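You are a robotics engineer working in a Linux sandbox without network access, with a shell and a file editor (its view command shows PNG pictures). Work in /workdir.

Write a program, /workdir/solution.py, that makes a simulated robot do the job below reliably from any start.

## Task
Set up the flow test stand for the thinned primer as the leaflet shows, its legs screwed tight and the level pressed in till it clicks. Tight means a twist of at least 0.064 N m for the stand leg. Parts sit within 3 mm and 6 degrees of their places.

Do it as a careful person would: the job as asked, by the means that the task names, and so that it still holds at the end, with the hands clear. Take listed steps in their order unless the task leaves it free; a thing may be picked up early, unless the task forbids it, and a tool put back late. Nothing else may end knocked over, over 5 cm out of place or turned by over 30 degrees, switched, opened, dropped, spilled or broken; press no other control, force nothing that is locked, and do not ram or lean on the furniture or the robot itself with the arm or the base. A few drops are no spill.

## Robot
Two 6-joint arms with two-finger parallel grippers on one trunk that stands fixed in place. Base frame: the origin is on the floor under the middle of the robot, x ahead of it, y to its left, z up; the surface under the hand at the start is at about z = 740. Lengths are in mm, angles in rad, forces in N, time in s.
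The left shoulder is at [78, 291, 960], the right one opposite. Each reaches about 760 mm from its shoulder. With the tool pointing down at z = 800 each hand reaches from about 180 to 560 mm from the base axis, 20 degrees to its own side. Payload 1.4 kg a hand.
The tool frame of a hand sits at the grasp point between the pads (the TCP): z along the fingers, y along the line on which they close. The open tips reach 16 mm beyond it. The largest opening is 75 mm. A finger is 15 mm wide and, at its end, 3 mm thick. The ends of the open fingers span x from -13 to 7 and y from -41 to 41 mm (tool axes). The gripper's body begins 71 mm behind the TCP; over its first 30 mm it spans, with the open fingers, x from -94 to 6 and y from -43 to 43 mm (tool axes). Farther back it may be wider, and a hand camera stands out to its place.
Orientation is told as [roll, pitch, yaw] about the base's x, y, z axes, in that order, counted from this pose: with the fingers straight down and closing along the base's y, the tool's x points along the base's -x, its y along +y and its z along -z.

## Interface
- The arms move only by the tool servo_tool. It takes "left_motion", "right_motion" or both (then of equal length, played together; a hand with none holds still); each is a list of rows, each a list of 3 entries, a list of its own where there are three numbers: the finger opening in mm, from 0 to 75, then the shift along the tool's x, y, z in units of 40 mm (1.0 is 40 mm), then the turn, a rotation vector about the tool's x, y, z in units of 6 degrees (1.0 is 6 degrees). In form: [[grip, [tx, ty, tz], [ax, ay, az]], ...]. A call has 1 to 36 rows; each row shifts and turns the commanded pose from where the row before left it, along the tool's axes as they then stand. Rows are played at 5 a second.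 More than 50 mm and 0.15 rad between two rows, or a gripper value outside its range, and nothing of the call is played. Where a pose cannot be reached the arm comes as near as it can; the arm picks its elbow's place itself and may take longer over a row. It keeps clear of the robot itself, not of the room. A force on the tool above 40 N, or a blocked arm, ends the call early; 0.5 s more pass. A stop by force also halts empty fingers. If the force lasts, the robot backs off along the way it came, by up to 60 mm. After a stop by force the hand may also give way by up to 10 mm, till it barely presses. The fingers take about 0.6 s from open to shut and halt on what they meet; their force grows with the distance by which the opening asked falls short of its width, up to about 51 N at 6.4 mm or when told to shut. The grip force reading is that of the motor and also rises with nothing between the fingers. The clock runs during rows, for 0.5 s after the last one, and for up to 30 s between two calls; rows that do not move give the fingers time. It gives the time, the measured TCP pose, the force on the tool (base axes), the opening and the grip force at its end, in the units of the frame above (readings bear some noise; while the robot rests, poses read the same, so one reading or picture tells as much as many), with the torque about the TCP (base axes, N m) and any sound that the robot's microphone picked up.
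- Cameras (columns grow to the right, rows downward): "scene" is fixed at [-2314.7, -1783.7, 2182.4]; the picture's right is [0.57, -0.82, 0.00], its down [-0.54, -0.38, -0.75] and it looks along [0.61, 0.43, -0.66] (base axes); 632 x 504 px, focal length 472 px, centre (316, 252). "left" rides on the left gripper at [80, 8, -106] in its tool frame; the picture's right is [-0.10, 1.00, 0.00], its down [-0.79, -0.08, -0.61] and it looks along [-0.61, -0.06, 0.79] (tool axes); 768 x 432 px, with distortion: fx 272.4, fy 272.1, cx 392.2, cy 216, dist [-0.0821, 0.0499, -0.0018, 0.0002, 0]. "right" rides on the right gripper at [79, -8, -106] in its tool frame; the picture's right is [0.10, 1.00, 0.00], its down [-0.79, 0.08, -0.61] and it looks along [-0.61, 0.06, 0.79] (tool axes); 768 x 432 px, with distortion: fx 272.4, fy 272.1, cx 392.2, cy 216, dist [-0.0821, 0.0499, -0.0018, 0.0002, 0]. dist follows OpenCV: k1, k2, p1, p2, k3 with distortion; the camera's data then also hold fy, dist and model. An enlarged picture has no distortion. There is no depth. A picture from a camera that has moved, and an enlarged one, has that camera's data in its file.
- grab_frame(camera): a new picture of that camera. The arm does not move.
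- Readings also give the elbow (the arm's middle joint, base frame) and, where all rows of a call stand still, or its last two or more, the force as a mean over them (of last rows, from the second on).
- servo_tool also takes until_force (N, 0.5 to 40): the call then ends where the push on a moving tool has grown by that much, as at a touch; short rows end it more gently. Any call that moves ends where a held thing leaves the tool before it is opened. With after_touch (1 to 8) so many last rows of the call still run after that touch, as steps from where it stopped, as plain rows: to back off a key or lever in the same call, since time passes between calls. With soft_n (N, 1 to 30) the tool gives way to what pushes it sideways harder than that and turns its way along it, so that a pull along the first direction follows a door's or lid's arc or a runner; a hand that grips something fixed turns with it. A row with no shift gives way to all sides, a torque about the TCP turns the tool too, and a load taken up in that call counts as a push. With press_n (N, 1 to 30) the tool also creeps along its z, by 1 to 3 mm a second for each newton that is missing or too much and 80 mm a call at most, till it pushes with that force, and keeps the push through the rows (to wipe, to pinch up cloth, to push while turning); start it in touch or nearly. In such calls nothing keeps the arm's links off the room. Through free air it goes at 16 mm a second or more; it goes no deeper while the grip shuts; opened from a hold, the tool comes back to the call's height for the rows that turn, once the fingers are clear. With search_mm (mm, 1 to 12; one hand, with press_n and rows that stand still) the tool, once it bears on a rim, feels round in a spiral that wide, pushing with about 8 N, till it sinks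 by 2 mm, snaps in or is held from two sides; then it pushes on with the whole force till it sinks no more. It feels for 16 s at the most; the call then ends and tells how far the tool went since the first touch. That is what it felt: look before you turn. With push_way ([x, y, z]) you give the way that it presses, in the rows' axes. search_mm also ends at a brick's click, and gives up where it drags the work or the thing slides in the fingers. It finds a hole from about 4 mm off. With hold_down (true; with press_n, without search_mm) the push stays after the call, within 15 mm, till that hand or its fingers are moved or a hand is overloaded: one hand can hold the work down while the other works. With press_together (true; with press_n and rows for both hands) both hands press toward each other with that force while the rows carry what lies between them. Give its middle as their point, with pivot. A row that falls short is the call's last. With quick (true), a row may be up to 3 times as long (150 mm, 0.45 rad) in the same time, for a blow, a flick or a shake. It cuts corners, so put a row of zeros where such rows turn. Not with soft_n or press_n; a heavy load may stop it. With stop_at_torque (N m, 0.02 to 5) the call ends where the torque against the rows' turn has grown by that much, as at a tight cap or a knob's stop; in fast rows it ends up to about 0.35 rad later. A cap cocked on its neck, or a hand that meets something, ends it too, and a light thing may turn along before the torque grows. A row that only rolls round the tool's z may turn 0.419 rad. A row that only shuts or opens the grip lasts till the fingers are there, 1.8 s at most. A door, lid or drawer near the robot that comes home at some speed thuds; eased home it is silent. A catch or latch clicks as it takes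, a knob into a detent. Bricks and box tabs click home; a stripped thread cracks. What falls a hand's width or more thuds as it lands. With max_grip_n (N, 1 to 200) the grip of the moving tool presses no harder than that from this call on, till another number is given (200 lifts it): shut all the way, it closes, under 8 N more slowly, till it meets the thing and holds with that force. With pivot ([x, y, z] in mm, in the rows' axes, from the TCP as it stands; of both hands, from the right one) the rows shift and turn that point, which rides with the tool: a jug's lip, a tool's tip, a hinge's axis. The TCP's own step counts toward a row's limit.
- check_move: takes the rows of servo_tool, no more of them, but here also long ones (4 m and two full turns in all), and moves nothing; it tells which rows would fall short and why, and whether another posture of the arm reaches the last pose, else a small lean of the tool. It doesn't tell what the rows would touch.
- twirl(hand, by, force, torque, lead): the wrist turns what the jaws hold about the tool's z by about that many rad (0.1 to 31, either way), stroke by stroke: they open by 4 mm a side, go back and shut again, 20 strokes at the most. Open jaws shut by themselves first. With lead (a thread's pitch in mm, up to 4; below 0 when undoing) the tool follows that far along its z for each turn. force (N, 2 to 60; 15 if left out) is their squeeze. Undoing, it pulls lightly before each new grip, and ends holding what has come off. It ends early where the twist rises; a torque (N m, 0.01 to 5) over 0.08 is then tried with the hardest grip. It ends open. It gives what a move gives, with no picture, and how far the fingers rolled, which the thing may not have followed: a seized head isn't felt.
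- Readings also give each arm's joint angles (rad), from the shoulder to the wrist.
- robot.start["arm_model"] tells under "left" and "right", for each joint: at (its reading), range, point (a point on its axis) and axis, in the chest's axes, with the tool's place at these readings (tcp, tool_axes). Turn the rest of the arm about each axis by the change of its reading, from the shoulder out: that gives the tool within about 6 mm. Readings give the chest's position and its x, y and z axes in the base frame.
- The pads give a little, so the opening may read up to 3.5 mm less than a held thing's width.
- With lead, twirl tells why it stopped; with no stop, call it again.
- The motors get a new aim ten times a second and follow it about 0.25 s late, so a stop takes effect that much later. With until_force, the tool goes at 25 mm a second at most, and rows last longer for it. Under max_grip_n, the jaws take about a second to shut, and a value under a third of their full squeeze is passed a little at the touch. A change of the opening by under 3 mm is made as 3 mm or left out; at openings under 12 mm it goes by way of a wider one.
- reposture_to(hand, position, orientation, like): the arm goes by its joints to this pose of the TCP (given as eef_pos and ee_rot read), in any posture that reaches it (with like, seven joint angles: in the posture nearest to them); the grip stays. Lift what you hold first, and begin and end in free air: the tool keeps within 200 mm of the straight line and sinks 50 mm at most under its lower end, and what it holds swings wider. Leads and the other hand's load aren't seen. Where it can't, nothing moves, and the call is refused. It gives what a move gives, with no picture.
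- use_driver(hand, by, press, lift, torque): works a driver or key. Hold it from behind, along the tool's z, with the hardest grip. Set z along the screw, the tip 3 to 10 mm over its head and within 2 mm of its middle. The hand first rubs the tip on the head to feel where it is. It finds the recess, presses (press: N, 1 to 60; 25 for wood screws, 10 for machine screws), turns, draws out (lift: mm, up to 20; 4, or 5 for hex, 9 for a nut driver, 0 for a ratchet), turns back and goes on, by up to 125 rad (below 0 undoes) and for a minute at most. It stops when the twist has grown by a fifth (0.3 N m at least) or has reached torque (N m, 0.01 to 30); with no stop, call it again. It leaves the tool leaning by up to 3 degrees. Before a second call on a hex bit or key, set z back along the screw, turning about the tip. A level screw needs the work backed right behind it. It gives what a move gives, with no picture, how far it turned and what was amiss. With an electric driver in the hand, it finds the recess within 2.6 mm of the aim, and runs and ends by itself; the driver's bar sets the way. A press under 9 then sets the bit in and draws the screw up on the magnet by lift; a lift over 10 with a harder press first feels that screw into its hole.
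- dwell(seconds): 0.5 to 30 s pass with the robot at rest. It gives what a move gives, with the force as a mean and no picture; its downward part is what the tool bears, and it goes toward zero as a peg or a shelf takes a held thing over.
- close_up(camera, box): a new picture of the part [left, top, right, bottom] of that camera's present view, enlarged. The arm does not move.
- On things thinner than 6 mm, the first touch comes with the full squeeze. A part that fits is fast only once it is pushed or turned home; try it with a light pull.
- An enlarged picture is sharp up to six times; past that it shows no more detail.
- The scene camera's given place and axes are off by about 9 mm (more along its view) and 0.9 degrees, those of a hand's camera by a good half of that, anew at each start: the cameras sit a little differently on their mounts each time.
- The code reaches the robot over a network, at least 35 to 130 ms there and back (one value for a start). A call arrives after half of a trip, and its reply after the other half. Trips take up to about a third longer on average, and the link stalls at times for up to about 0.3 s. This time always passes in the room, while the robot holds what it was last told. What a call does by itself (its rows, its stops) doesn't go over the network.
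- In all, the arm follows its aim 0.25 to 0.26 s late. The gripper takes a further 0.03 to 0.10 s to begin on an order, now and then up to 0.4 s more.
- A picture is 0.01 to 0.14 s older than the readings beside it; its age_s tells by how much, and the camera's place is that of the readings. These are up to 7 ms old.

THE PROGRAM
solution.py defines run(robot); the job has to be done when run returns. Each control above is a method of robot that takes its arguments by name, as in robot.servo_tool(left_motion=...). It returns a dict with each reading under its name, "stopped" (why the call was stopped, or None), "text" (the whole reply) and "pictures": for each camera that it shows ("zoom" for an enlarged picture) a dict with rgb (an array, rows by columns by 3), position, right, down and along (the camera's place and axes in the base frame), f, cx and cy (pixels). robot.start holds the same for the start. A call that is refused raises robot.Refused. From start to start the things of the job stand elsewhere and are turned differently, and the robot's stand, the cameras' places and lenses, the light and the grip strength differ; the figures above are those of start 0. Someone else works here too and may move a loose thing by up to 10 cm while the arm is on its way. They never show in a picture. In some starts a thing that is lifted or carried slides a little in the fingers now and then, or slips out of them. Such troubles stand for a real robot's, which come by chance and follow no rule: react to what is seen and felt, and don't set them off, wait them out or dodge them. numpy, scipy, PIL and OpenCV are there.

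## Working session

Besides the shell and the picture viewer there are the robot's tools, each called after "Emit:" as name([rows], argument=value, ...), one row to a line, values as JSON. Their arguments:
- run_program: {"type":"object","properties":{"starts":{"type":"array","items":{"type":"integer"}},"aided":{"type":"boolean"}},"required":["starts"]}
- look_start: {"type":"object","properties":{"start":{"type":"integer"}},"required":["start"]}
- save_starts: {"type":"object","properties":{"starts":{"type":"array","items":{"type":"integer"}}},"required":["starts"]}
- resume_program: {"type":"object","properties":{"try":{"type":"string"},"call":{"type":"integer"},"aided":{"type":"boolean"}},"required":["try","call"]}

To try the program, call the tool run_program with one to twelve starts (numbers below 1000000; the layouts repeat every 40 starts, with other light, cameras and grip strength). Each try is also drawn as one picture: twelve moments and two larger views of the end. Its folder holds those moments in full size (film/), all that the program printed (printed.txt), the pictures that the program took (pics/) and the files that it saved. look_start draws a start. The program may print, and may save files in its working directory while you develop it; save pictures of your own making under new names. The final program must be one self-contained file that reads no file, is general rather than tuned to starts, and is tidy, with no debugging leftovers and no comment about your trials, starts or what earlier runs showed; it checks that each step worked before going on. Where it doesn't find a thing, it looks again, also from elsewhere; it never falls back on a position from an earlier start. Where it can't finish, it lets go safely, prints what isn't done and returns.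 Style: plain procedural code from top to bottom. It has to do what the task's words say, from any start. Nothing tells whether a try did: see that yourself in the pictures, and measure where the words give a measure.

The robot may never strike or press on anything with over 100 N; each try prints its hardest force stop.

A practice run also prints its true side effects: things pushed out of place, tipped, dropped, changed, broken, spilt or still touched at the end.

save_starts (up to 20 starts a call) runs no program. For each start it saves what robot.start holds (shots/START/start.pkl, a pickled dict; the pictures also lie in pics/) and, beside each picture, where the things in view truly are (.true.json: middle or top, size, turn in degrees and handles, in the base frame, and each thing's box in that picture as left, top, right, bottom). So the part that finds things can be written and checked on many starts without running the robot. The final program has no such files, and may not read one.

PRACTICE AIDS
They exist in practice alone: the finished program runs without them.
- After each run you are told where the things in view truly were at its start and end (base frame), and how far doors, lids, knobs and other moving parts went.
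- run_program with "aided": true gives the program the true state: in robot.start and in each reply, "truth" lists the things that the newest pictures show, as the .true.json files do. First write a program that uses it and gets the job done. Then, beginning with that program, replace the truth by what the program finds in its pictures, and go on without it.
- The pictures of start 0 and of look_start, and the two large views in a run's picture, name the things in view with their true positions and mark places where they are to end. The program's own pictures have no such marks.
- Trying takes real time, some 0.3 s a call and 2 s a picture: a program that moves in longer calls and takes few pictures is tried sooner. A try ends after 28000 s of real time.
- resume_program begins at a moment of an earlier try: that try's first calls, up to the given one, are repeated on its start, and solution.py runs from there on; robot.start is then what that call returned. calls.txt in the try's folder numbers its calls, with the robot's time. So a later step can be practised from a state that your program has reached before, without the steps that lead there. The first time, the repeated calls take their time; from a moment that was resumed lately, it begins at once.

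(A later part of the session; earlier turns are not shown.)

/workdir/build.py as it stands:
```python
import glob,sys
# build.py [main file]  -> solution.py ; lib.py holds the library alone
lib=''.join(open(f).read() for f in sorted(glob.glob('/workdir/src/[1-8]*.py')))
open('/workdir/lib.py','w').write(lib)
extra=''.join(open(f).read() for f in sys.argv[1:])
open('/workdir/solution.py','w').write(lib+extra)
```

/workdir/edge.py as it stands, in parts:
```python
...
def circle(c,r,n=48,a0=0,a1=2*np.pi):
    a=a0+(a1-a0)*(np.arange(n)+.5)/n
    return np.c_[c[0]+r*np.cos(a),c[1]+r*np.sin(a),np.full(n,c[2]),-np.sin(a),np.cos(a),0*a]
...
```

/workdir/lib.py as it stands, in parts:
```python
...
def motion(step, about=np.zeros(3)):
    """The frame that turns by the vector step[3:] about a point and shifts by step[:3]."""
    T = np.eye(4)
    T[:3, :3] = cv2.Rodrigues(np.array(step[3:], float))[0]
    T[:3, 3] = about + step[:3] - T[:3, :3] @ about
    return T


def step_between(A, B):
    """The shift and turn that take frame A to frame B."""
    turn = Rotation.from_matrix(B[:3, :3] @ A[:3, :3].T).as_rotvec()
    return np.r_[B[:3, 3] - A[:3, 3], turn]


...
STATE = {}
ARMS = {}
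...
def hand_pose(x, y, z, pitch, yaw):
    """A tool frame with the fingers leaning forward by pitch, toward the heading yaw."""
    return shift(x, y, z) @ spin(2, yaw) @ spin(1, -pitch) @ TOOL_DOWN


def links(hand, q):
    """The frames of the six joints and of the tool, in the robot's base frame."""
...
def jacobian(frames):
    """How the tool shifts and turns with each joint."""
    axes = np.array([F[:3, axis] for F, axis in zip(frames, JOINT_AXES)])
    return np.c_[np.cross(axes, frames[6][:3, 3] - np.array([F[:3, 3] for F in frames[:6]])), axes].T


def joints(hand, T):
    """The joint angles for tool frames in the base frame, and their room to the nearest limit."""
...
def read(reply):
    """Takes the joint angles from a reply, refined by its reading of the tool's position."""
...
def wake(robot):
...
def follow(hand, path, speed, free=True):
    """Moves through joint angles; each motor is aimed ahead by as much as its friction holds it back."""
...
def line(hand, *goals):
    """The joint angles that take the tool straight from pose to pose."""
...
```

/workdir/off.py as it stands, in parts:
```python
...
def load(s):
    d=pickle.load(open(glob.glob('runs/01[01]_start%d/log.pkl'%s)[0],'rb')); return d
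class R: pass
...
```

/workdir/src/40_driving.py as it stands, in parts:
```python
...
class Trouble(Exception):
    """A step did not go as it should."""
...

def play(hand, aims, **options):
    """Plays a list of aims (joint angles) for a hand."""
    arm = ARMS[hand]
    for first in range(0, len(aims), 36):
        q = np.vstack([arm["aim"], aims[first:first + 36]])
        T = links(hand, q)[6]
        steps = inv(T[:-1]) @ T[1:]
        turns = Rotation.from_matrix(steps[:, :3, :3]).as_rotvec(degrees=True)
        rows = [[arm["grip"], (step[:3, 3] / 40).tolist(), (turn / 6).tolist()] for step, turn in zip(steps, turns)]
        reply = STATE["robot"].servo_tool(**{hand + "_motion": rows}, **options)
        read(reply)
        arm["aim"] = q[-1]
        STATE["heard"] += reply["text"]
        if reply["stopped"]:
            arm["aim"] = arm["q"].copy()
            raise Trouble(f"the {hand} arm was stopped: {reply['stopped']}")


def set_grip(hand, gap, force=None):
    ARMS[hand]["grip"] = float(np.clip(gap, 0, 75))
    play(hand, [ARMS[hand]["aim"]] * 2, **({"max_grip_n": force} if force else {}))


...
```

```bash
cd /workdir && cat src/58_parts.py src/60_finding.py src/70_handling.py t_common.py t_leg.py t_creep.py off.py sheet.py pl.py
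```

```text
def part(solids, zones, pitches, force, is_round=True, headings=HEADINGS[:1]):
    return dict(solids=solids, skin=skin(solids, 7), grips=grips(zones, pitches, headings), force=force, round=is_round)


ANY_PITCH, FROM_ABOVE = np.arange(-180, 180, 10), np.arange(-30, 71, 10)
SIDEWAYS = (np.pi / 2, -np.pi / 2)
PARTS = {
    "stopwatch": part(WATCH, [(0, 3, 15, n * np.pi / 2, (44, 60)[n % 2]) for n in range(4)], FROM_ABOVE, 20, False),
    "beaker": part(BEAKER, [(0, 40, 60, 0, 52)] + [(25, 44, 60, way, 2) for way in SIDEWAYS], ANY_PITCH, 15),
    "ring": part(RING, [(46, 0, 8, way, 44) for way in SIDEWAYS], FROM_ABOVE, 200, False, HEADINGS),
    "level": part(LEVEL, [(0, 8.5, 20.5, 0, 22)], ANY_PITCH, 25),
    "cup": part(CUP, [(0, 50, 66, 0, 58)], ANY_PITCH, 30),
    "sieve": part(SIEVE, [(0, 12, 28, 0, 58)], ANY_PITCH, 15),
    "leg": part(LEG, [(0, 81, 110, 0, 18)], ANY_PITCH, 30),
}


# ---------------------------------------------------------------- finding the bench and the things on it

def tint(pic, hue, width, vivid):
    """Where the picture has that hue (degrees) and at least that saturation."""
    if "hsv" not in pic:
        rgb = cv2.GaussianBlur(pic["rgb"].astype(np.float32) / 255, (0, 0), 0.8)
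        pic["hsv"] = cv2.cvtColor(rgb, cv2.COLOR_RGB2HSV)
    h, s, v = np.moveaxis(pic["hsv"], 2, 0)
    return ((np.abs((h - hue + 180) % 360 - 180) < width) & (s > vivid) & (s * v > 0.07)).astype(np.float32)


def lookup(pic, image, points, outside=0.0):
    """The image's values where the points appear."""
    pixels, depth = project(pic, points)
    pixels[depth < 15] = -9
    return cv2.remap(image, pixels.astype(np.float32), None, cv2.INTER_LINEAR, borderValue=outside)


def find_bench(pics):
    """Puts the bench frame roughly in place by the blue plate and the brown boards beside it."""
    x, y = np.meshgrid(np.arange(-100, 1200, 8.0), np.arange(-900, 900, 8.0), indexing="ij")
    ground = carry(STATE["base"], np.stack([x, y, 748 + 0 * x], -1))
    blue, brown = (np.mean([lookup(pic, tint(pic, *colour), ground) for pic in pics], 0)
                   for colour in ((212, 25, 0.3), (25, 20, 0.3)))
    u, v = np.meshgrid(*[np.arange(-344, 345, 8.0)] * 2, indexing="ij")

    def stamp(solids, turn):
        own = carry(spin(2, -turn), np.stack([u, v, 5 + 0 * u], -1)).reshape(-1, 3)
        d = np.min([distance(dict(s, planes=s["planes"][s["planes"][:, 2] == 0]), own) for s in solids], 0)
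        return np.select([d < 0, d < 25], [1, -0.5]).reshape(u.shape).astype(np.float32)

    best = (0, None)
    for turn in np.radians(np.arange(-90, 91, 4)):
        merit = (cv2.filter2D(blue, -1, stamp(BASE_PLATE[:1], turn))
                 + 0.3 * cv2.filter2D(brown, -1, stamp([LEG_TRAY[0], HOLDER_STRIP[0]], turn)))
        i = np.unravel_index(merit.argmax(), merit.shape)
        if merit[i] > best[0]:
            best = merit[i], shift(x[i], y[i], 740) @ spin(2, turn)
    if best[0] < 120:
        return False
    STATE["base"] = inv(best[1])
    STATE["errors"][:] = 0
    STATE["doubt"] = np.diag(np.r_[12, 12, 4, 0.002, 0.002, 0.04, ERRORS[6:]] ** 2)
    STATE["sightings"].clear()
    for name, solids in (("plate", BASE_PLATE), ("leg tray", LEG_TRAY), ("holders", HOLDER_STRIP),
                         ("gun tray", GUN_TRAY), ("room", ROOM)):
        THINGS[name] = dict(solids=solids, T=np.eye(4), fixed=True)
    return True


# ---------------------------------------------------------------- looking closely

def box_around(hand, points, margin):
    """The part of a hand camera's view that shows these points."""
    own = carry(inv(tool(hand) @ ARMS[hand]["lens"]), points)
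    slopes = own[:, :2] / np.maximum(own[:, 2:], 10)
    r2 = np.minimum(np.sum(slopes ** 2, 1, keepdims=True), 2)
    pixels = slopes * (1 - 0.082 * r2 + 0.05 * r2 ** 2) * 272 + (392, 216)
    low, high = (np.clip(corner, 0, FULL_VIEW[2:]) for corner in (pixels.min(0) - margin, pixels.max(0) + margin))
    half = np.array([16, 9]) * np.clip(((high - low) / (32, 18)).max(), 5, 24)
    middle = np.clip((low + high) / 2, half, FULL_VIEW[2:] - half)
    return np.r_[middle - half, middle + half]


def shape(name):
    return carry(THINGS[name]["T"], THINGS[name]["skin"])


def carry_along():
    """Moves the held parts with the hands that hold them."""
    for hand, arm in ARMS.items():
        if arm["holds"]:
            THINGS[arm["holds"][0]]["T"] = tool(hand) @ arm["holds"][1]


def look(hand, points, margin=25, wide=True):
    """Located pictures of these points and of what lies around them."""
    carry_along()
    pics = [snap(hand, box_around(hand, points, margin))] + ([snap(hand)] if wide else [])
    locate(pics)
    carry_along()
    return pics


def refit(name, pics, prior, about=None, tries=12):
    """Fits a part to the pictures and tells how well it fits."""
    part, rest = THINGS[name], scenery(name)
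    about = shape(name).mean(0) if about is None else about
    moved, sure, quality, count = fit([part], pics, prior, about,
                                      lambda pic, moved: moved + rest + in_the_way(pic), 4, tries, 4.0)
    part["T"] = moved @ part["T"]
    part["doubt"] = inv(sure + inv(prior))
    return quality


def refit_held(hand, pics, slack=1.0):
    """Finds how a part lies between the fingers."""
    name, _ = ARMS[hand]["holds"]
    T = tool(hand)
    axes = np.kron(np.eye(2), T[:3, :3])
    prior = axes @ spread(slack * np.array([2, 0.6, 2]), slack * np.array([0.01, 0.04, 0.01])) @ axes.T
    quality = refit(name, pics, prior, T[:3, 3])
    ARMS[hand]["holds"] = name, inv(T) @ THINGS[name]["T"]
    return quality


# ---------------------------------------------------------------- taking and setting down

def take(name, plan):
    hand, part = plan["hand"], THINGS[name]
    set_grip(hand, plan["gap"])
    travel(hand, shift(0, 0, 60) @ part["T"] @ plan["grip"])
    quality = refit(name, look(hand, shape(name)), spread([4, 4, 0.5], [0.005, 0.005, 0.1 * (not part["round"])]))
    print(name, "seen", quality, part["T"][:3, 3])
    glide(hand, shift(0, 0, 25) @ part["T"] @ plan["grip"])
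    glide(hand, part["T"] @ plan["grip"], 1.0)
    set_grip(hand, 0, part["force"])
    print(name, "gap", ARMS[hand]["gap"], STATE["reply"][hand + "_grip_force"], step_between(tool(hand), part["T"] @ plan["grip"]))
    ARMS[hand]["holds"] = name, inv(tool(hand)) @ part["T"]
    follow(hand, line(hand, shift(0, 0, 45) @ tool(hand)), 10)


import pickle, time, os
np.set_printoptions(precision=2, suppress=True, linewidth=200)
LOG = []
_develop = develop
def develop(hand, shot):
    LOG.append(dict(hand=hand, shot=shot, reply={k: v for k, v in STATE["reply"].items() if k not in ("pictures", "text")},
                    aims={h: ARMS[h]["aim"].copy() for h in HANDS}))
    return _develop(hand, shot)

def quick_start(robot):
    wake(robot)
    pics = []
    for hand, side in zip(HANDS, (1, -1)):
        follow(hand, [joints(hand, hand_pose(375, side * 120, 1060, 0.35, -0.15 * side))[0]], 30)
    for hand in HANDS:
        find_lens(hand, [snap(hand, (160, 130, 620, 388))])
        set_grip(hand, 0)
        pics.append(snap(hand))
    find_bench(pics)
    for pic in pics:
        pic["cam"] = tool(pic["hand"]) @ ARMS[pic["hand"]]["lens"]
        print(locate([pic], 5, 40))
    for hand, side in zip(HANDS, (1, -1)):
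        follow(hand, [joints(hand, hand_pose(280, side * 200, 990, 0.0, -0.2 * side))[0]], 30)
        print(locate([snap(hand)]))

def overlay(pic,things,col=(0,255,0),im=None,gamma=.7):
    a=(255*(pic['rgb']/255)**gamma).astype(np.uint8) if im is None else im
    E=edges(things,pic,list(THINGS.values())+in_the_way(pic),5.0)
    for u in project(pic,E[:,:3])[0]: cv2.circle(a,tuple(np.round(u*16).astype(int)),9,col,-1,cv2.LINE_AA,4)
    return a
SHOWN = []
def show(pics, tag=""):
    for pic in pics:
        a = np.ascontiguousarray(overlay(pic, list(THINGS.values()))[::-1, ::-1, ::-1])
        cv2.putText(a, tag, (5, 20), 0, .6, (0, 0, 255), 2)
        cv2.imwrite("o%03d.jpg" % len(SHOWN), a)
        SHOWN.append((tag, {k: v for k, v in pic.items() if k not in ("tones", "hsv")}, {n: t["T"].copy() for n, t in THINGS.items()}, ARMS[pic["hand"]]["lens"]))
    pickle.dump(SHOWN, open("shown.pkl", "wb"))
def checkpoint(tag):
    pickle.dump(({k: v for k, v in STATE.items() if k != "robot"}, ARMS, THINGS), open("cp_%s.pkl" % tag, "wb"))
    print("checkpoint", tag, "time", STATE["reply"]["time"])
def resume(robot, path):
    wake(robot)
    st, ar, th = pickle.load(open("/workdir/runs/" + path, "rb"))
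    STATE.update(st); ARMS.update(ar); THINGS.update(th)
    for n, t in THINGS.items():
        if n.rstrip("012") in PARTS: t.update(PARTS[n.rstrip("012")])
    read(robot.start)
def seed0():
    for n, at, yaw, tl, h in (("stopwatch", (-111, -47, 9), 68, 0, 9), ("beaker", (-113, 371, 30), 0, 0, 30), ("cup", (40, -171, 33), 0, 0, 33), ("sieve", (-74, -295, 18), 0, 0, 14), ("level", (-210, -86, 10.5), 0, 0, 10.5)):
        THINGS[n] = dict(PARTS[n], T=shift(*at) @ spin(2, np.radians(yaw + 90)) @ shift(0, 0, -h))
    THINGS["ring"] = dict(PARTS["ring"], T=shift(10, 190, 18))
    for i in range(3): THINGS["leg%d" % i] = dict(PARTS["leg"], T=shift(-150, 140 + 50 * i, 6))
    THINGS["leaflet"] = dict(solids=LEAFLET, T=shift(235, 95, 0) @ spin(2, np.radians(-8)))
def feel(hand):
    r = STATE["reply"]
    return "F %s M %s lean %s gap %.1f %.0fN" % (np.array(r[hand + "_contact_force"]), np.array(r[hand + "_moment"]), ((ARMS[hand]["aim"] - ARMS[hand]["q"]) * 1000).round(), ARMS[hand]["gap"], r[hand + "_grip_force"])

def run(robot):
    quick_start(robot)
    seed0()
    for hand in HANDS: travel(hand, rest_pose(hand))
    goal = shift(*STUDS[0], 12)
    plan = choose_grip("leg0", goal)
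    hand = plan["hand"]
    take("leg0", plan)
    g0 = ARMS[hand]["holds"][1].copy()
    put = plan["put"] @ g0
    put = goal @ spin(2, np.arctan2(put[1, 0], put[0, 0]))
    at = lambda up: shift(0, 0, up) @ put @ inv(ARMS[hand]["holds"][1])
    print(plan, at(45), true_joints(hand, at(45))); checkpoint("held"); travel(hand, at(45))
    for up in (30, 16):
        glide(hand, at(up), 0.8, ARMS[hand]["holds"][1])
        carry_along()
        pics = look(hand, np.vstack([shape("leg0"), goal[:3, 3]]))
        print(refit_held(hand, pics), step_between(g0, ARMS[hand]["holds"][1]) * [1, 1, 1, 57, 57, 57], THINGS["leg0"]["T"][:3, 3], np.sqrt(np.diag(THINGS["leg0"]["doubt"])))
        show(pics, "up %d" % up)
    print(glide(hand, at(14), 0.6, ARMS[hand]["holds"][1]))
    checkpoint("over")
    for up in (12, 10, 8, 6, 4, 2, 0):
        T = tool(hand)
        follow(hand, line(hand, at(up)), 5, False)
        carry_along()
        print(up, THINGS["leg0"]["T"][:3, 3], feel(hand), STATE["reply"].get("sound"))
        if THINGS["leg0"]["T"][2, 3] > 12 + up + 3: break
    pics = look(hand, np.vstack([shape("leg0"), goal[:3, 3]]))
    print(refit_held(hand, pics), THINGS["leg0"]["T"][:3, 3]); show(pics, "down")
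    checkpoint("down")

def run(robot):
    wake(robot)
    hand = "left"
    arm = ARMS[hand]
    q0 = joints(hand, hand_pose(480, 50, 950, 0.5, -0.5))[0]
    u = np.array([1, 2, 2, 2, 2, 0]) * 0.001
    np.set_printoptions(formatter={'float':lambda v:'%4.1f'%v})
    for n, scale, still in ((1, 1, 0), (1, 1, 5), (4, 1, 0), (12, 1, 0), (36, 1, 0), (36, 0.3, 0), (6, 5, 0), (1, 5, 0)):
        play(hand, list(np.linspace(arm["aim"], q0 - 30 * u, 9)) + list(np.linspace(q0 - 30 * u, q0, 9)))
        L = []
        for k in range(9):
            a = arm["aim"] + u * scale
            play(hand, list(np.linspace(arm["aim"], a, n + 1)[1:]) + [a] * still)
            L.append((arm["aim"] - arm["q"]) * 1000)
        L = np.array(L)
        print(n, scale, still, "mean", L.mean(0), "std", L.std(0)); print("   ", L[:, 2], L[:, 3])
import sys,pickle,time,glob,json,os
import lib; from lib import *
np.set_printoptions(precision=2,suppress=True,linewidth=220)
def load(s):
    d=pickle.load(open(glob.glob('runs/01[01]_start%d/log.pkl'%s)[0],'rb')); return d
class R: pass
def begin(d):
    R.start=d['start']; wake(R)
def at(l):
    read(l['reply'])
    for h in HANDS: ARMS[h]['aim']=l['aims'][h]
    return develop(l['hand'],l['shot'])
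def overlay(pic,things,sc=1,col=(0,255,0),im=None,block=None,gamma=.7):
    a=cv2.resize((255*(pic['rgb']/255)**gamma).astype(np.uint8),None,fx=sc,fy=sc,interpolation=cv2.INTER_CUBIC) if im is None else im
    E=edges(things,pic,(list(THINGS.values())+in_the_way(pic)+things) if block is None else block,3.0)
    for u in project(pic,E[:,:3])[0]: cv2.circle(a,tuple(np.round(((u+.5)*sc-.5)*16).astype(int)),9,col,-1,cv2.LINE_AA,4)
    return a
def save(ims,cols=2,name='v/a.png',flip=True):
    h=max(a.shape[0] for a in ims); w=max(a.shape[1] for a in ims)
    ims=[np.pad(a[::-1,::-1] if flip else a,((0,h-a.shape[0]),(0,w-a.shape[1]),(0,0))) for a in ims]
    while len(ims)%cols: ims.append(np.zeros_like(ims[0]))
    cv2.imwrite(name,np.vstack([np.hstack(ims[i:i+cols]) for i in range(0,len(ims),cols)])[:,:,::-1])
STARTS=list(range(20))+[44,48,54,57]
def survey(s,verbose=True):
    d=load(s); begin(d); L=d['log']; t=time.time(); out=[]
    for l in L[:2]:
        p=at(l); l0=ARMS[l['hand']]['lens'].copy(); out.append(find_lens(l['hand'],[p]))
    pics=[at(l) for l in L[2:4]]; ok=find_bench(pics); b0=inv(STATE['base'])[:3,3]; pics=[]
    for i,l in enumerate(L[2:]):
        p=at(l); out.append(locate([p],*((5,40) if i<2 else (3,8)))); pics.append(p)
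    if verbose: print(s,ok,np.array(out),b0,inv(STATE['base'])[:3,3],np.degrees(step_between(np.eye(4),STATE['base'])[3:]),'faint %.2f'%pics[0]['faint'],'%.1fs'%(time.time()-t))
    return pics
def restore(s):
    pics,st,ar,th=pickle.load(open('/tmp/sv%d.pkl'%s,'rb')); STATE.clear(); STATE.update(st); ARMS.update(ar); THINGS.clear(); THINGS.update(th); return pics
def truth(s):
    out={}; legs=set()
    for f in glob.glob('shots/%d/pics/*.true.json'%(s%40)):
        for t in json.load(open(f))['things']:
            if t['name']=='stand leg': legs.add(tuple(t['centre']))
            else: out[t['name']]=t
    o=np.array(out['cup ring']['centre'])-[10,190,23]
    for t in out.values(): t['at']=np.array(t['centre'])-o
    out['origin']=o
    return out
if __name__=='__main__':
    for s in STARTS:
        pics=survey(s); pickle.dump((pics,{k:v for k,v in STATE.items() if k!='robot'},ARMS,THINGS),open('/tmp/sv%d.pkl'%s,'wb'))

import sys,glob,cv2,numpy as np
# sheet.py rundir [indices or a-b] 
d=sorted(glob.glob('/workdir/runs/'+sys.argv[1]+'*'))[-1]; fs=sorted(glob.glob(d+'/o*.jpg'))
idx=[]
for a in sys.argv[2:]:
    idx+=list(range(int(a.split(':')[0]),int(a.split(':')[1]))) if ':' in a else [int(a)]
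if idx: fs=[fs[i] for i in idx if i<len(fs)]
cols=2 if len(fs)<=6 else 3; w=768 if cols==2 else 560
ims=[cv2.resize(cv2.imread(f),(w,w*9//16),interpolation=cv2.INTER_AREA) for f in fs]
while len(ims)%cols: ims.append(ims[0]*0)
cv2.imwrite('/workdir/v/a.png',np.vstack([np.hstack(ims[i:i+cols]) for i in range(0,len(ims),cols)])); print(d,len(fs))
from off import *
def world(s):
    pics=restore(s); t=truth(s)
    for h in HANDS:
        ARMS[h]['q']=true_joints(h,rest_pose(h))[0]; ARMS[h]['aim']=ARMS[h]['q'].copy(); ARMS[h]['holds']=None
    for n,k,h in (('stopwatch','stopwatch',9),('beaker','catch beaker',30),('cup','flow cup',33),('sieve','paint sieve',14),('level','bubble level',10.5)):
        if k in t:
            a=t[k]; THINGS[n]=dict(PARTS[n],T=shift(*a['at'])@spin(2,np.radians(a['yaw']+90))@spin(1,np.radians(a['tilt']))@shift(0,0,-h))
    THINGS['ring']=dict(PARTS['ring'],T=shift(10,190,18))
    for i in range(3): THINGS['leg%d'%i]=dict(PARTS['leg'],T=shift(-150,140+50*i,6))
    return pics
GO=[('leg%d'%i,shift(*STUDS[j],12)) for i,j in ((0,0),(1,2),(2,1))]+[('stopwatch',shift(*BRACKETS,12)),('beaker',shift(0,0,12)),('ring',shift(0,0,122)),('level',shift(*SOCKET,124.2)),('cup',shift(0,0,80)),('sieve',shift(0,0,134))]
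def desc(T): return 'p%d h%d'%(np.degrees(np.arctan2(T[:3,2]@(-T[:3,0]*[1,1,0])/norm(T[:2,0])*np.sign(-T[2,2]),-T[2,2])),np.degrees(np.arctan2(-T[0,1],T[1,1])))
if __name__=='__main__':
  for s in map(int,sys.argv[1:]):
    world(s); print('start',s,truth(s)['origin'])
    for n,g in GO:
        if n not in THINGS: continue
        t=time.time(); p=choose_grip(n,g)
        print('  ',n,'%.1fs'%(time.time()-t),p and (p['hand'],p['width'],p['gap'],round(p['merit'],1),desc(THINGS[n]['T']@p['grip']),desc(p['put'])))
        THINGS[n]['T']=g
```

```bash
cd /workdir && cat runs/022_start0/printed.txt | head -40; head -c 1500 runs/022_start0/calls.txt; ls runs/022_start0; ls start0/pics; cat shots/0/pics/000_scene.true.json | head -c 3000
```

```text
1 1 0 mean [ 5.0  7.9  3.7  7.2  7.6  1.7] std [ 0.9  1.6  3.5  1.9  1.8  0.3]
    [-2.7 -0.6  1.2  3.4  4.9  5.9  7.0  6.5  7.8] [10.8  7.6  7.6  5.7  6.8  9.6  4.1  7.0  5.5]
1 1 5 mean [ 4.1  9.7  3.2  2.4  5.9  0.5] std [ 1.7  1.9  2.8  2.8  2.1  1.0]
    [ 4.3  1.3 -1.5  0.3  2.5  4.5  6.5  7.9  3.1] [ 3.5  5.3  7.5 -1.1  0.9  3.1 -2.1  1.4  3.3]
4 1 0 mean [ 4.0  7.8  4.4  4.2  7.5 -0.4] std [ 0.7  2.7  1.8  3.3  2.1  0.0]
    [ 1.4  1.9  5.7  5.3  7.0  4.4  4.9  6.1  2.9] [ 5.9  8.8 -2.7  2.5  0.5  4.4  6.8  5.7  5.6]
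12 1 0 mean [ 0.4 -5.6 19.9 -5.2 10.6 -6.5] std [ 2.9  6.7 10.3  8.7  2.9  4.5]
    [ 5.9  8.3 10.4 17.1 19.4 21.2 25.6 34.6 36.6] [12.2  0.6  2.8 -4.4 -9.0 -7.2 -9.9 -16.9 -15.1]
36 1 0 mean [-0.5 -37.7 101.9 -57.6 24.2 -15.5] std [ 2.0 14.4 41.3 28.6  5.1  1.4]
    [43.2 53.9 66.9 84.0 105.7 109.1 132.3 154.9 167.2] [-15.5 -26.8 -35.9 -44.1 -61.0 -59.3 -77.4 -92.3 -106.2]
36 0.3 0 mean [ 3.6 -62.3 194.3 -109.2 39.2 -12.4] std [ 0.2  0.3  1.3  0.8  1.0  0.1]
    [193.6 193.1 192.8 193.0 194.1 194.5 195.2 196.1 196.4] [-110.7 -109.9 -110.0 -109.5 -108.8 -108.2 -109.1 -108.7 -108.4]
6 5 0 mean [ 8.5 -47.1 173.8 -93.5 41.2 -15.5] std [ 2.0  5.2  6.6  2.6  2.6  2.7]
    [183.8 179.0 170.3 176.7 170.7 177.8 177.0 168.4 160.2] [-96.5 -91.4 -95.4 -94.9 -89.6 -95.7 -96.3 -91.5 -90.4]
1 5 0 mean [ 8.6 -49.0 181.0 -92.6 42.4 -15.5] std [ 2.2  5.0  6.5  1.9  2.8  2.1]
    [190.5 186.7 186.1 182.2 185.4 178.4 175.5 174.9 169.5] [-96.2 -90.5 -90.6 -92.5 -92.9 -91.8 -93.8 -94.4 -90.5]
1 4.2 s servo_tool
2 5.0 s servo_tool
3 5.8 s servo_tool
4 6.6 s servo_tool
5 7.3 s servo_tool
6 8.1 s servo_tool
7 8.9 s servo_tool
8 9.6 s servo_tool
9 10.4 s servo_tool
10 11.2 s servo_tool
11 15.3 s servo_tool
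12 17.1 s servo_tool
13 18.9 s servo_tool
14 20.6 s servo_tool
15 22.4 s servo_tool
16 24.1 s servo_tool
17 25.9 s servo_tool
18 27.7 s servo_tool
19 29.4 s servo_tool
20 31.2 s servo_tool
21 35.5 s servo_tool
22 36.9 s servo_tool
23 38.2 s servo_tool
24 39.6 s servo_tool
25 41.0 s servo_tool
26 42.3 s servo_tool
27 43.7 s servo_tool
28 45.1 s servo_tool
29 46.4 s servo_tool
30 47.8 s servo_tool
31 52.0 s servo_tool
32 54.9 s servo_tool
33 57.9 s servo_tool
34 60.9 s servo_tool
35 63.8 s servo_tool
36 66.8 s servo_tool
37 69.8 s servo_tool
38 72.8 s servo_tool
39 75.8 s servo_tool
40 78.7 s servo_tool
41 83.0 s servo_tool
42 90.7 s servo_tool
43 98.5 s servo_tool
44 106.3 s servo_tool
45 114.0 s servo_tool
46 121.8 s servo_tool
47 129.6 s servo_tool
48 137.3 s servo_tool
49 145.1 s servo_tool
50 152.8 s servo_tool
51 157.0 s servo_tool
52 164.8 s servo_tool
53 172.6 s servo_tool
54 180.3 s servo_tool
55 188.1 s servo_tool
56 195.8 s servo_tool
57 203.6 s servo_tool
58 211.4 s servo_tool
59 219.1 s servo_tool
60 226.9 s servo_tool
61 231.1 s servo_tool
62 232.8 s servo_tool
63 234.6 s servo_tool
64 236.4 s servo_tool
65 238.1 s servo_tool
66 239.9 s servo_tool
67 241.7 s servo_tool
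68 243.4 s servo_tool
69 245.2 s servo_tool
70 246.9 s servo_tool
71 251.1 s servo_toocalls.txt
film
film.png
pics
printed.txt
solution.py
000_left.json
000_left.png
000_right.json
000_right.png
000_scene.json
000_scene.png
{"time_s": 0.0, "things": [{"name": "catch beaker", "centre": [367.0, 371.0, 770.0], "size": [52.0, 52.0, 60.0], "yaw": -125.0, "tilt": 0, "foot_top_z": [740.0, 800.0], "box": [278, 77, 283, 85]}, {"name": "cup ring", "centre": [490.0, 190.0, 763.0], "size": [136.0, 136.0, 11.0], "yaw": -90.0, "tilt": 0, "foot_top_z": [758.0, 769.0], "box": [302, 80, 321, 88]}, {"name": "flow cup", "centre": [520.0, -171.0, 773.0], "size": [58.0, 58.0, 66.0], "yaw": 72.0, "tilt": 0, "foot_top_z": [740.0, 806.0], "box": [351, 87, 360, 98]}, {"name": "paint sieve", "centre": [406.0, -295.0, 758.0], "size": [58.0, 58.0, 28.0], "yaw": 61.0, "tilt": 13, "foot_top_z": [736.0, 781.0], "box": [358, 101, 367, 109]}, {"name": "stopwatch", "centre": [369.0, -47.0, 749.0], "size": [44.0, 60.0, 18.0], "yaw": 68.0, "tilt": 0, "foot_top_z": [740.0, 758.0]}, {"name": "stand leg", "centre": [330.0, 240.0, 808.0], "size": [18.0, 18.0, 124.0], "yaw": -90.0, "tilt": 0, "foot_top_z": [746.0, 870.0]}, {"name": "stand leg", "centre": [330.0, 190.0, 808.0], "size": [18.0, 18.0, 124.0], "yaw": -90.0, "tilt": 0, "foot_top_z": [746.0, 870.0], "box": [297, 76, 300, 90]}, {"name": "stand leg", "centre": [330.0, 140.0, 808.0], "size": [18.0, 18.0, 124.0], "yaw": -90.0, "tilt": 0, "foot_top_z": [746.0, 870.0]}, {"name": "bubble level", "centre": [270.0, -86.0, 750.0], "size": [22.0, 22.0, 21.0], "yaw": 101.0, "tilt": 0, "foot_top_z": [740.0, 761.0]}, {"name": "air cap", "centre": [400.0, -455.0, 767.0], "size": [41.0, 40.0, 42.0], "yaw": -90.0, "tilt": 0, "foot_top_z": [746.0, 788.0], "box": [379,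 107, 385, 115]}, {"name": "nozzle seal", "centre": [325.0, -460.0, 757.0], "size": [32.0, 30.0, 4.0], "yaw": -90.0, "tilt": 0, "foot_top_z": [755.0, 759.0]}]}
```

View /workdir/start0/pics/000_right.png

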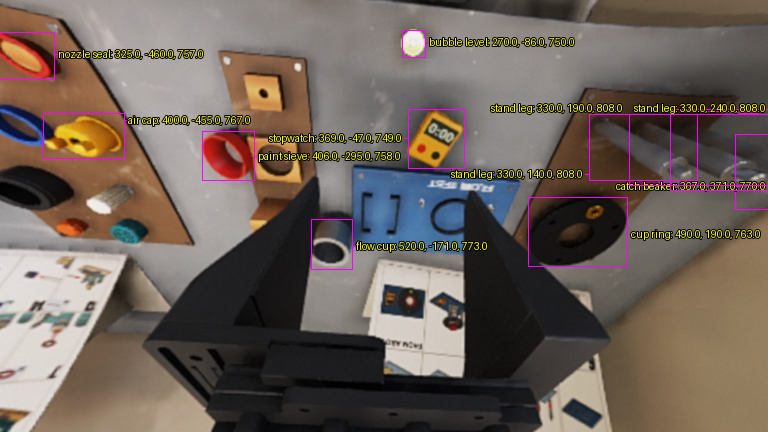

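```bash
cd /workdir && cat > /tmp/a.py <<'E'
from off import *
hand='left'
q0 = joints(hand, hand_pose(480, 50, 950, 0.5, -0.5))[0]
u = np.array([1, 2, 2, 2, 2, 0]) * 0.001
F=links(hand,q0); J=jacobian(F); R=F[6][:3,:3]
def loc(d): 
    s=J@d; return np.r_[R.T@s[:3], 1000*R.T@s[3:]]
print('cmd',loc(u), 'units', loc(u)/[40,40,40,104.7,104.7,104.7])
np.set_printoptions(precision=4)
print('per row 36',loc(u)/[40,40,40,104.7,104.7,104.7]/36)
print('per row 12',loc(u)/[40,40,40,104.7,104.7,104.7]/12)
d36=np.array([-0.7,-5.5,15.5,-11.3,2,0.5])*1e-3
print('act 36',loc(u-d36), 'base', J@(u-d36), J@u)
d12=np.array([-1,-2.5,3.85,-3.4,1.1,-1.7])*1e-3
print('act 12',loc(u-d12))
print(q0)
E
PYTHONPATH=. python3 /tmp/a.py
```

```text
Traceback (most recent call last):
  File "/tmp/a.py", line 1, in <module>
    from off import *
  File "/workdir/off.py", line 2, in <module>
    import lib; from lib import *
    ^^^^^^^^^^
  File "/workdir/lib.py", line 9, in <module>
    import cv2
ModuleNotFoundError: No module named 'cv2'
```

```bash
cd /workdir && cat > t_round.py <<'E'

def run(robot):
    wake(robot)
    hand = "left"
    arm = ARMS[hand]
    q0 = joints(hand, hand_pose(420, 100, 950, 0.4, -0.3))[0]
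    follow(hand, [q0], 30)
    np.set_printoptions(formatter={'float':lambda v:'%5.1f'%v})
    def rows(v, n, calls):
        T0 = links(hand, arm["q"])[6]
        for _ in range(calls):
            read(robot.servo_tool(left_motion=[[75, list(map(float,v[:3])), list(map(float,v[3:]))]] * n))
        D = inv(T0) @ links(hand, arm["q"])[6]
        return np.r_[D[:3, 3], 1000 * Rotation.from_matrix(D[:3, :3]).as_rotvec()]
    for k in (0, 4):
        e = np.eye(6)[k]
        for size, calls in ((0.0004, 12), (0.0014, 6), (0.0026, 4), (0.0044, 3), (0.0066, 2), (0.014, 1), (0.026, 1)):
            rows(e * 0.05, 8, 1)
            got = rows(e * size, 36, calls)
            print(k, size, "asked %.1f" % (size * 36 * calls * (40 if k < 3 else 104.7)), got)
            rows(-e * (0.4 + size * 36 * calls + 0.2) / 8, 8, 1)
            rows(e * 0.025, 8, 1)
E
python3 build.py t_common.py t_round.py
```

```text
(no output)
```

Emit:
run_program(starts=[0])

```text
start 0: the program ran to its end; ended at 544 s after 101 calls; force stops 0; side effects: none; picture: runs/023_start0/film.png
truly, at the start (base frame, mm): catch beaker middle [367.0, 371.0, 770.0], turned -125.0 degrees; cup ring middle [490.0, 190.0, 763.0], turned -90.0 degrees; flow cup middle [520.0, -171.0, 773.0], turned 72.0 degrees; paint sieve middle [406.0, -295.0, 758.0], turned 61.0 degrees; stopwatch middle [369.0, -47.0, 749.0], turned 68.0 degrees; stand leg middle [330.0, 240.0, 808.0], turned -90.0 degrees; stand leg middle [330.0, 190.0, 808.0], turned -90.0 degrees; stand leg middle [330.0, 140.0, 808.0], turned -90.0 degrees; bubble level middle [270.0, -86.0, 750.0], turned 101.0 degrees; air cap middle [400.0, -455.0, 767.0], turned -90.0 degrees; nozzle seal middle [325.0, -460.0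, 757.0], turned -90.0 degrees
truly, at the end (base frame, mm): catch beaker middle [367.0, 371.0, 770.0], turned -125.0 degrees; cup ring middle [490.0, 190.0, 763.0], turned -90.0 degrees; flow cup middle [520.0, -171.0, 773.0], turned 72.0 degrees; paint sieve middle [406.0, -295.0, 758.0], turned 61.0 degrees; stopwatch middle [369.0, -47.0, 749.0], turned 68.0 degrees; stand leg middle [330.0, 240.0, 808.0], turned -90.0 degrees; stand leg middle [330.0, 190.0, 808.0], turned -90.0 degrees; stand leg middle [330.0, 140.0, 808.0], turned -90.0 degrees; bubble level middle [270.0, -86.0, 750.0], turned 101.0 degrees; leaflet middle [715.0, 95.0, 873.0], turned -98.0 degrees; air cap middle [400.0, -455.0, 767.0], turned -90.0 degrees; nozzle seal middle [325.0, -460.0, 757.0], turned -90.0 degrees
0 0.0004 asked 6.9 [  1.2  -0.3  -0.8  -0.4  -1.9   1.7]
0 0.0014 asked 12.1 [ 21.9   0.1   0.1   2.3   1.2  -1.4]
0 0.0026 asked 15.0 [ 15.7  -0.5   0.2   1.9  -2.4   1.7]
0 0.0044 asked 19.0 [ 22.0  -0.4  -0.9   3.0  -0.9   0.3]
0 0.0066 asked 19.0 [ 21.5  -1.2  -0.8   4.9   0.9  -0.8]
0 0.014 asked 20.2 [ 20.8   0.5  -0.0   3.2   0.8  -0.7]
0 0.026 asked 37.4 [ 34.8  -1.2   0.7   3.9  -0.1  -0.5]
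4 0.0004 asked 18.1 [ -1.2   0.4   0.3   1.5   1.8  -0.3]
4 0.0014 asked 31.7 [ -0.3  -0.4  -0.7   1.1  35.1   0.4]
4 0.0026 asked 39.2 [ -0.2   0.3  -1.1  -1.6  46.4  -0.2]
4 0.0044 asked 49.8 [  0.8  -0.5  -1.1  -4.7  55.9   3.6]
4 0.0066 asked 49.8 [  0.5   0.0  -0.2   1.1  55.4  -0.6]
4 0.014 asked 52.8 [ -0.0   0.1   0.4  -1.9  53.0   0.9]
4 0.026 asked 98.0 [  0.0  -0.7  -0.1  -1.0  99.3   2.1]
```

```bash
cd /workdir && python3 - <<'E'
s=open('t_round.py').read()
s=s.replace("for k in (0, 4):","for k in (5, 3):").replace("((0.0004, 12), (0.0014, 6), (0.0026, 4), (0.0044, 3), (0.0066, 2), (0.014, 1), (0.026, 1))","((0.0006, 10), (0.0008, 10), (0.0009, 10), (0.0013, 10), (0.0016, 10), (0.0023, 10), (0.0026, 10), (0.0040, 8))")
s=s.replace("rows(-e * (0.4 + size * 36 * calls + 0.2) / 8, 8, 1)","rows(-e * (0.6 + got[k] / 104.7) / 8, 8, 1)").replace("got)\n","got, 'per row %.3f of %.3f' % (got[k] / 36 / calls, size * 104.72))\n",1)
open('t_round.py','w').write(s)
E
python3 build.py t_common.py t_round.py
```

```text
(no output)
```

Emit:
run_program(starts=[0])

```text
start 0: the program ran to its end; ended at 1318 s after 205 calls; force stops 0; side effects: none; picture: runs/024_start0/film.png
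truly, at the start (base frame, mm): catch beaker middle [367.0, 371.0, 770.0], turned -125.0 degrees; cup ring middle [490.0, 190.0, 763.0], turned -90.0 degrees; flow cup middle [520.0, -171.0, 773.0], turned 72.0 degrees; paint sieve middle [406.0, -295.0, 758.0], turned 61.0 degrees; stopwatch middle [369.0, -47.0, 749.0], turned 68.0 degrees; stand leg middle [330.0, 240.0, 808.0], turned -90.0 degrees; stand leg middle [330.0, 190.0, 808.0], turned -90.0 degrees; stand leg middle [330.0, 140.0, 808.0], turned -90.0 degrees; bubble level middle [270.0, -86.0, 750.0], turned 101.0 degrees; air cap middle [400.0, -455.0, 767.0], turned -90.0 degrees; nozzle seal middle [325.0, -460.0, 757.0], turned -90.0 degrees
truly, at the end (base frame, mm): catch beaker middle [367.0, 371.0, 770.0], turned -125.0 degrees; cup ring middle [490.0, 190.0, 763.0], turned -90.0 degrees; flow cup middle [520.0, -171.0, 773.0], turned 72.0 degrees; paint sieve middle [406.0, -295.0, 758.0], turned 61.0 degrees; stopwatch middle [369.0, -47.0, 749.0], turned 68.0 degrees; stand leg middle [330.0, 240.0, 808.0], turned -90.0 degrees; stand leg middle [330.0, 190.0, 808.0], turned -90.0 degrees; stand leg middle [330.0, 140.0, 808.0], turned -90.0 degrees; bubble level middle [270.0, -86.0, 750.0], turned 101.0 degrees; leaflet middle [715.0, 95.0, 873.0], turned -98.0 degrees; air cap middle [400.0, -455.0, 767.0], turned -90.0 degrees; nozzle seal middle [325.0, -460.0, 757.0], turned -90.0 degrees
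5 0.0006 asked 22.6 [ -1.5  -0.9  -0.1  -0.5  -2.3   3.0] per row 0.008 of 0.063
5 0.0008 asked 30.2 [  0.0   0.1  -0.1   0.3  -0.9   4.1] per row 0.011 of 0.084
5 0.0009 asked 33.9 [ -0.5   0.3   0.1   1.1  -2.6  65.2] per row 0.181 of 0.094
5 0.0013 asked 49.0 [  0.2  -0.7   0.0   1.8  -1.4  63.2] per row 0.176 of 0.136
5 0.0016 asked 60.3 [  0.3   0.8  -0.1   0.7   0.1  60.4] per row 0.168 of 0.168
5 0.0023 asked 86.7 [  1.1   0.2  -1.0  -0.7   3.9  63.1] per row 0.175 of 0.241
5 0.0026 asked 98.0 [ -0.1  -0.7  -1.5   1.3   0.1 119.8] per row 0.333 of 0.272
5 0.004 asked 120.6 [  0.7   0.9   0.6   1.0   0.3  99.9] per row 0.347 of 0.419
3 0.0006 asked 22.6 [  1.3   0.9  -0.2   2.2   1.1  -0.2] per row 0.006 of 0.063
3 0.0008 asked 30.2 [  1.6   1.2   0.4  -0.4   2.9  -0.2] per row -0.001 of 0.084
3 0.0009 asked 33.9 [  0.7  -0.6   2.8  64.8   2.6  -5.6] per row 0.180 of 0.094
3 0.0013 asked 49.0 [  1.1   0.7   2.6  58.8   6.0  -1.8] per row 0.163 of 0.136
3 0.0016 asked 60.3 [  0.5   1.0   1.4  55.0   6.6  -3.4] per row 0.153 of 0.168
3 0.0023 asked 86.7 [  0.9   0.9   2.0  60.8   6.2   0.4] per row 0.169 of 0.241
3 0.0026 asked 98.0 [  1.8   0.3   3.6 116.4   7.5   0.6] per row 0.323 of 0.272
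3 0.004 asked 120.6 [  1.8   0.3   2.5  96.4  10.0   2.4] per row 0.335 of 0.419
```

```bash
cd /workdir && python3 - <<'E'
s=open('src/40_driving.py').read()
a=s.index("def play("); b=s.index("def set_grip")
s=s[:a]+'''def play(hand, aims, **options):
    """Plays a list of aims (joint angles) for a hand, in the steps of 0.1 mm and 0.01 degrees that the robot takes."""
    arm = ARMS[hand]
    for first in range(0, len(aims), 36):
        rows, command = [], links(hand, arm["aim"])[6]
        for T in links(hand, aims[first:first + 36])[6]:
            step = inv(command) @ T
            way, turn = step[:3, 3].round(1), Rotation.from_matrix(step[:3, :3]).as_rotvec(degrees=True).round(2)
            rows.append([arm["grip"], (way / 40).tolist(), (turn / 6).tolist()])
            command = command @ motion(np.r_[way, np.radians(turn)])
        reply = STATE["robot"].servo_tool(**{hand + "_motion": rows}, **options)
        read(reply)
        arm["aim"] = joints(hand, command)[0]
        STATE["heard"] += reply["text"]
        if reply["stopped"]:
            arm["aim"] = arm["q"].copy()
            raise Trouble(f"the {hand} arm was stopped: {reply['stopped']}")


'''+s[b:]
open('src/40_driving.py','w').write(s)
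E
cat > t_land.py <<'E'

def run(robot):
    wake(robot)
    hand = "left"
    arm = ARMS[hand]
    rng = np.random.default_rng(1)
    D = []
    for base in (hand_pose(480, 50, 900, 0.5, -0.5), hand_pose(330, 200, 850, 0.1, 0.3), hand_pose(560, 150, 860, 0.7, 0.0)):
        follow(hand, [joints(hand, base)[0]], 30, False)
        for size in (30, 8, 2.5):
            for k in range(14):
                here = links(hand, arm["q"])[6]
                goal = motion(rng.normal(size=6) * size * np.array([.6, .6, .6, .002, .002, .002]), base[:3, 3]) @ (base if size > 10 else here)
                q0, a0, q1 = arm["q"].copy(), arm["aim"].copy(), joints(hand, goal)[0]
                follow(hand, [q1], 10, False)
                D.append((size, q0, a0, q1, arm["aim"].copy(), arm["q"].copy(), step_between(goal, links(hand, arm["q"])[6])))
            E = np.array([d[-1] for d in D[-14:]]) * [1, 1, 1, 1000, 1000, 1000]
            print(size, E.mean(0), E.std(0))
    pickle.dump(D, open("D.pkl", "wb"))
E
python3 build.py t_common.py t_land.py
```

```text
(no output)
```

Emit:
run_program(starts=[0])

```text
start 0: the program ran to its end; ended at 221 s after 129 calls; force stops 0; side effects: none; picture: runs/025_start0/film.png
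truly, at the start (base frame, mm): catch beaker middle [367.0, 371.0, 770.0], turned -125.0 degrees; cup ring middle [490.0, 190.0, 763.0], turned -90.0 degrees; flow cup middle [520.0, -171.0, 773.0], turned 72.0 degrees; paint sieve middle [406.0, -295.0, 758.0], turned 61.0 degrees; stopwatch middle [369.0, -47.0, 749.0], turned 68.0 degrees; stand leg middle [330.0, 240.0, 808.0], turned -90.0 degrees; stand leg middle [330.0, 190.0, 808.0], turned -90.0 degrees; stand leg middle [330.0, 140.0, 808.0], turned -90.0 degrees; bubble level middle [270.0, -86.0, 750.0], turned 101.0 degrees; air cap middle [400.0, -455.0, 767.0], turned -90.0 degrees; nozzle seal middle [325.0, -460.0, 757.0], turned -90.0 degrees
truly, at the end (base frame, mm): catch beaker middle [367.0, 371.0, 770.0], turned -125.0 degrees; cup ring middle [490.0, 190.0, 763.0], turned -90.0 degrees; flow cup middle [520.0, -171.0, 773.0], turned 72.0 degrees; paint sieve middle [406.0, -295.0, 758.0], turned 61.0 degrees; stopwatch middle [369.0, -47.0, 749.0], turned 68.0 degrees; stand leg middle [325.0, 250.0, 809.0], turned -98.0 degrees; stand leg middle [327.0, 198.0, 808.0], turned -91.0 degrees; stand leg middle [322.0, 137.0, 808.0], turned -89.0 degrees; bubble level middle [270.0, -86.0, 750.0], turned 101.0 degrees; leaflet middle [715.0, 95.0, 873.0], turned -98.0 degrees; air cap middle [400.0, -455.0, 767.0], turned -90.0 degrees; nozzle seal middle [325.0, -460.0, 757.0], turned -90.0 degrees
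30 [-0.41 -0.22 -0.56  0.93  0.56 -0.88] [0.84 0.94 1.77 3.44 3.53 2.58]
8 [-0.37 -0.4  -0.49 -0.04  1.71 -1.5 ] [1.1  0.56 1.03 2.94 3.49 2.35]
2.5 [-0.23 -0.1  -0.56  1.15  0.88 -0.99] [0.98 0.76 1.58 2.58 4.43 1.92]
30 [-0.98 -1.75 -0.07 -4.27  3.22 -1.72] [ 3.96  2.84  0.73 10.15 16.05  3.58]
8 [-0.46 -2.14  0.56 -4.74  0.36 -1.11] [ 2.92  3.31  3.74 12.66 11.24  3.9 ]
2.5 [-0.07 -0.28  0.09 -0.06  2.26 -1.48] [1.41 0.59 0.73 1.56 5.97 3.01]
30 [-0.75 -0.47 -0.6   0.07  1.59 -1.38] [1.2  0.65 1.16 1.69 4.8  2.38]
8 [-1.    0.05 -1.4   1.17  4.24 -0.65] [1.61 0.89 1.93 3.11 5.57 3.21]
2.5 [-0.29  0.12 -0.63  0.12  1.84 -1.07] [1.9  1.13 2.33 2.49 5.71 2.22]
```

```bash
cd /workdir && cat > tmp_a.py <<'E'
from off import *
import matplotlib
E
cat > tmp_a.py <<'E'
from off import *
D=pickle.load(open('runs/025_start0/D.pkl','rb'))
im=np.full((2*330,6*300,3),255,np.uint8)
for b,blk in enumerate((D[:42],D[84:])):
    q0,a0,q1,a1,q=[np.array([d[i] for d in blk])*1000 for i in range(1,6)]
    for j in range(6):
        dq=q[:,j]-q0[:,j]; lean=a1[:,j]-q[:,j]
        x=np.sign(dq)*np.sqrt(np.abs(dq))
        ox,oy=300*j+150,330*b+165
        cv2.line(im,(ox-140,oy),(ox+140,oy),(200,200,200)); cv2.line(im,(ox,oy-150),(ox,oy+150),(200,200,200))
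        for v in (-20,-10,10,20): cv2.line(im,(ox-140,oy-7*v),(ox+140,oy-7*v),(230,230,230))
        for v in (-100,-25,-4,4,25,100): cv2.line(im,(int(ox+np.sign(v)*abs(v)**.5*12),oy-150),(int(ox+np.sign(v)*abs(v)**.5*12),oy+150),(230,230,230))
        for i in range(len(x)): cv2.circle(im,(int(ox+12*x[i]),int(oy-7*lean[i])),3,[(255,0,0),(0,160,0),(0,0,255)][i//14],-1)
cv2.imwrite('v/a.png',im)
E
python3 tmp_a.py
```

```text
(no output)
```

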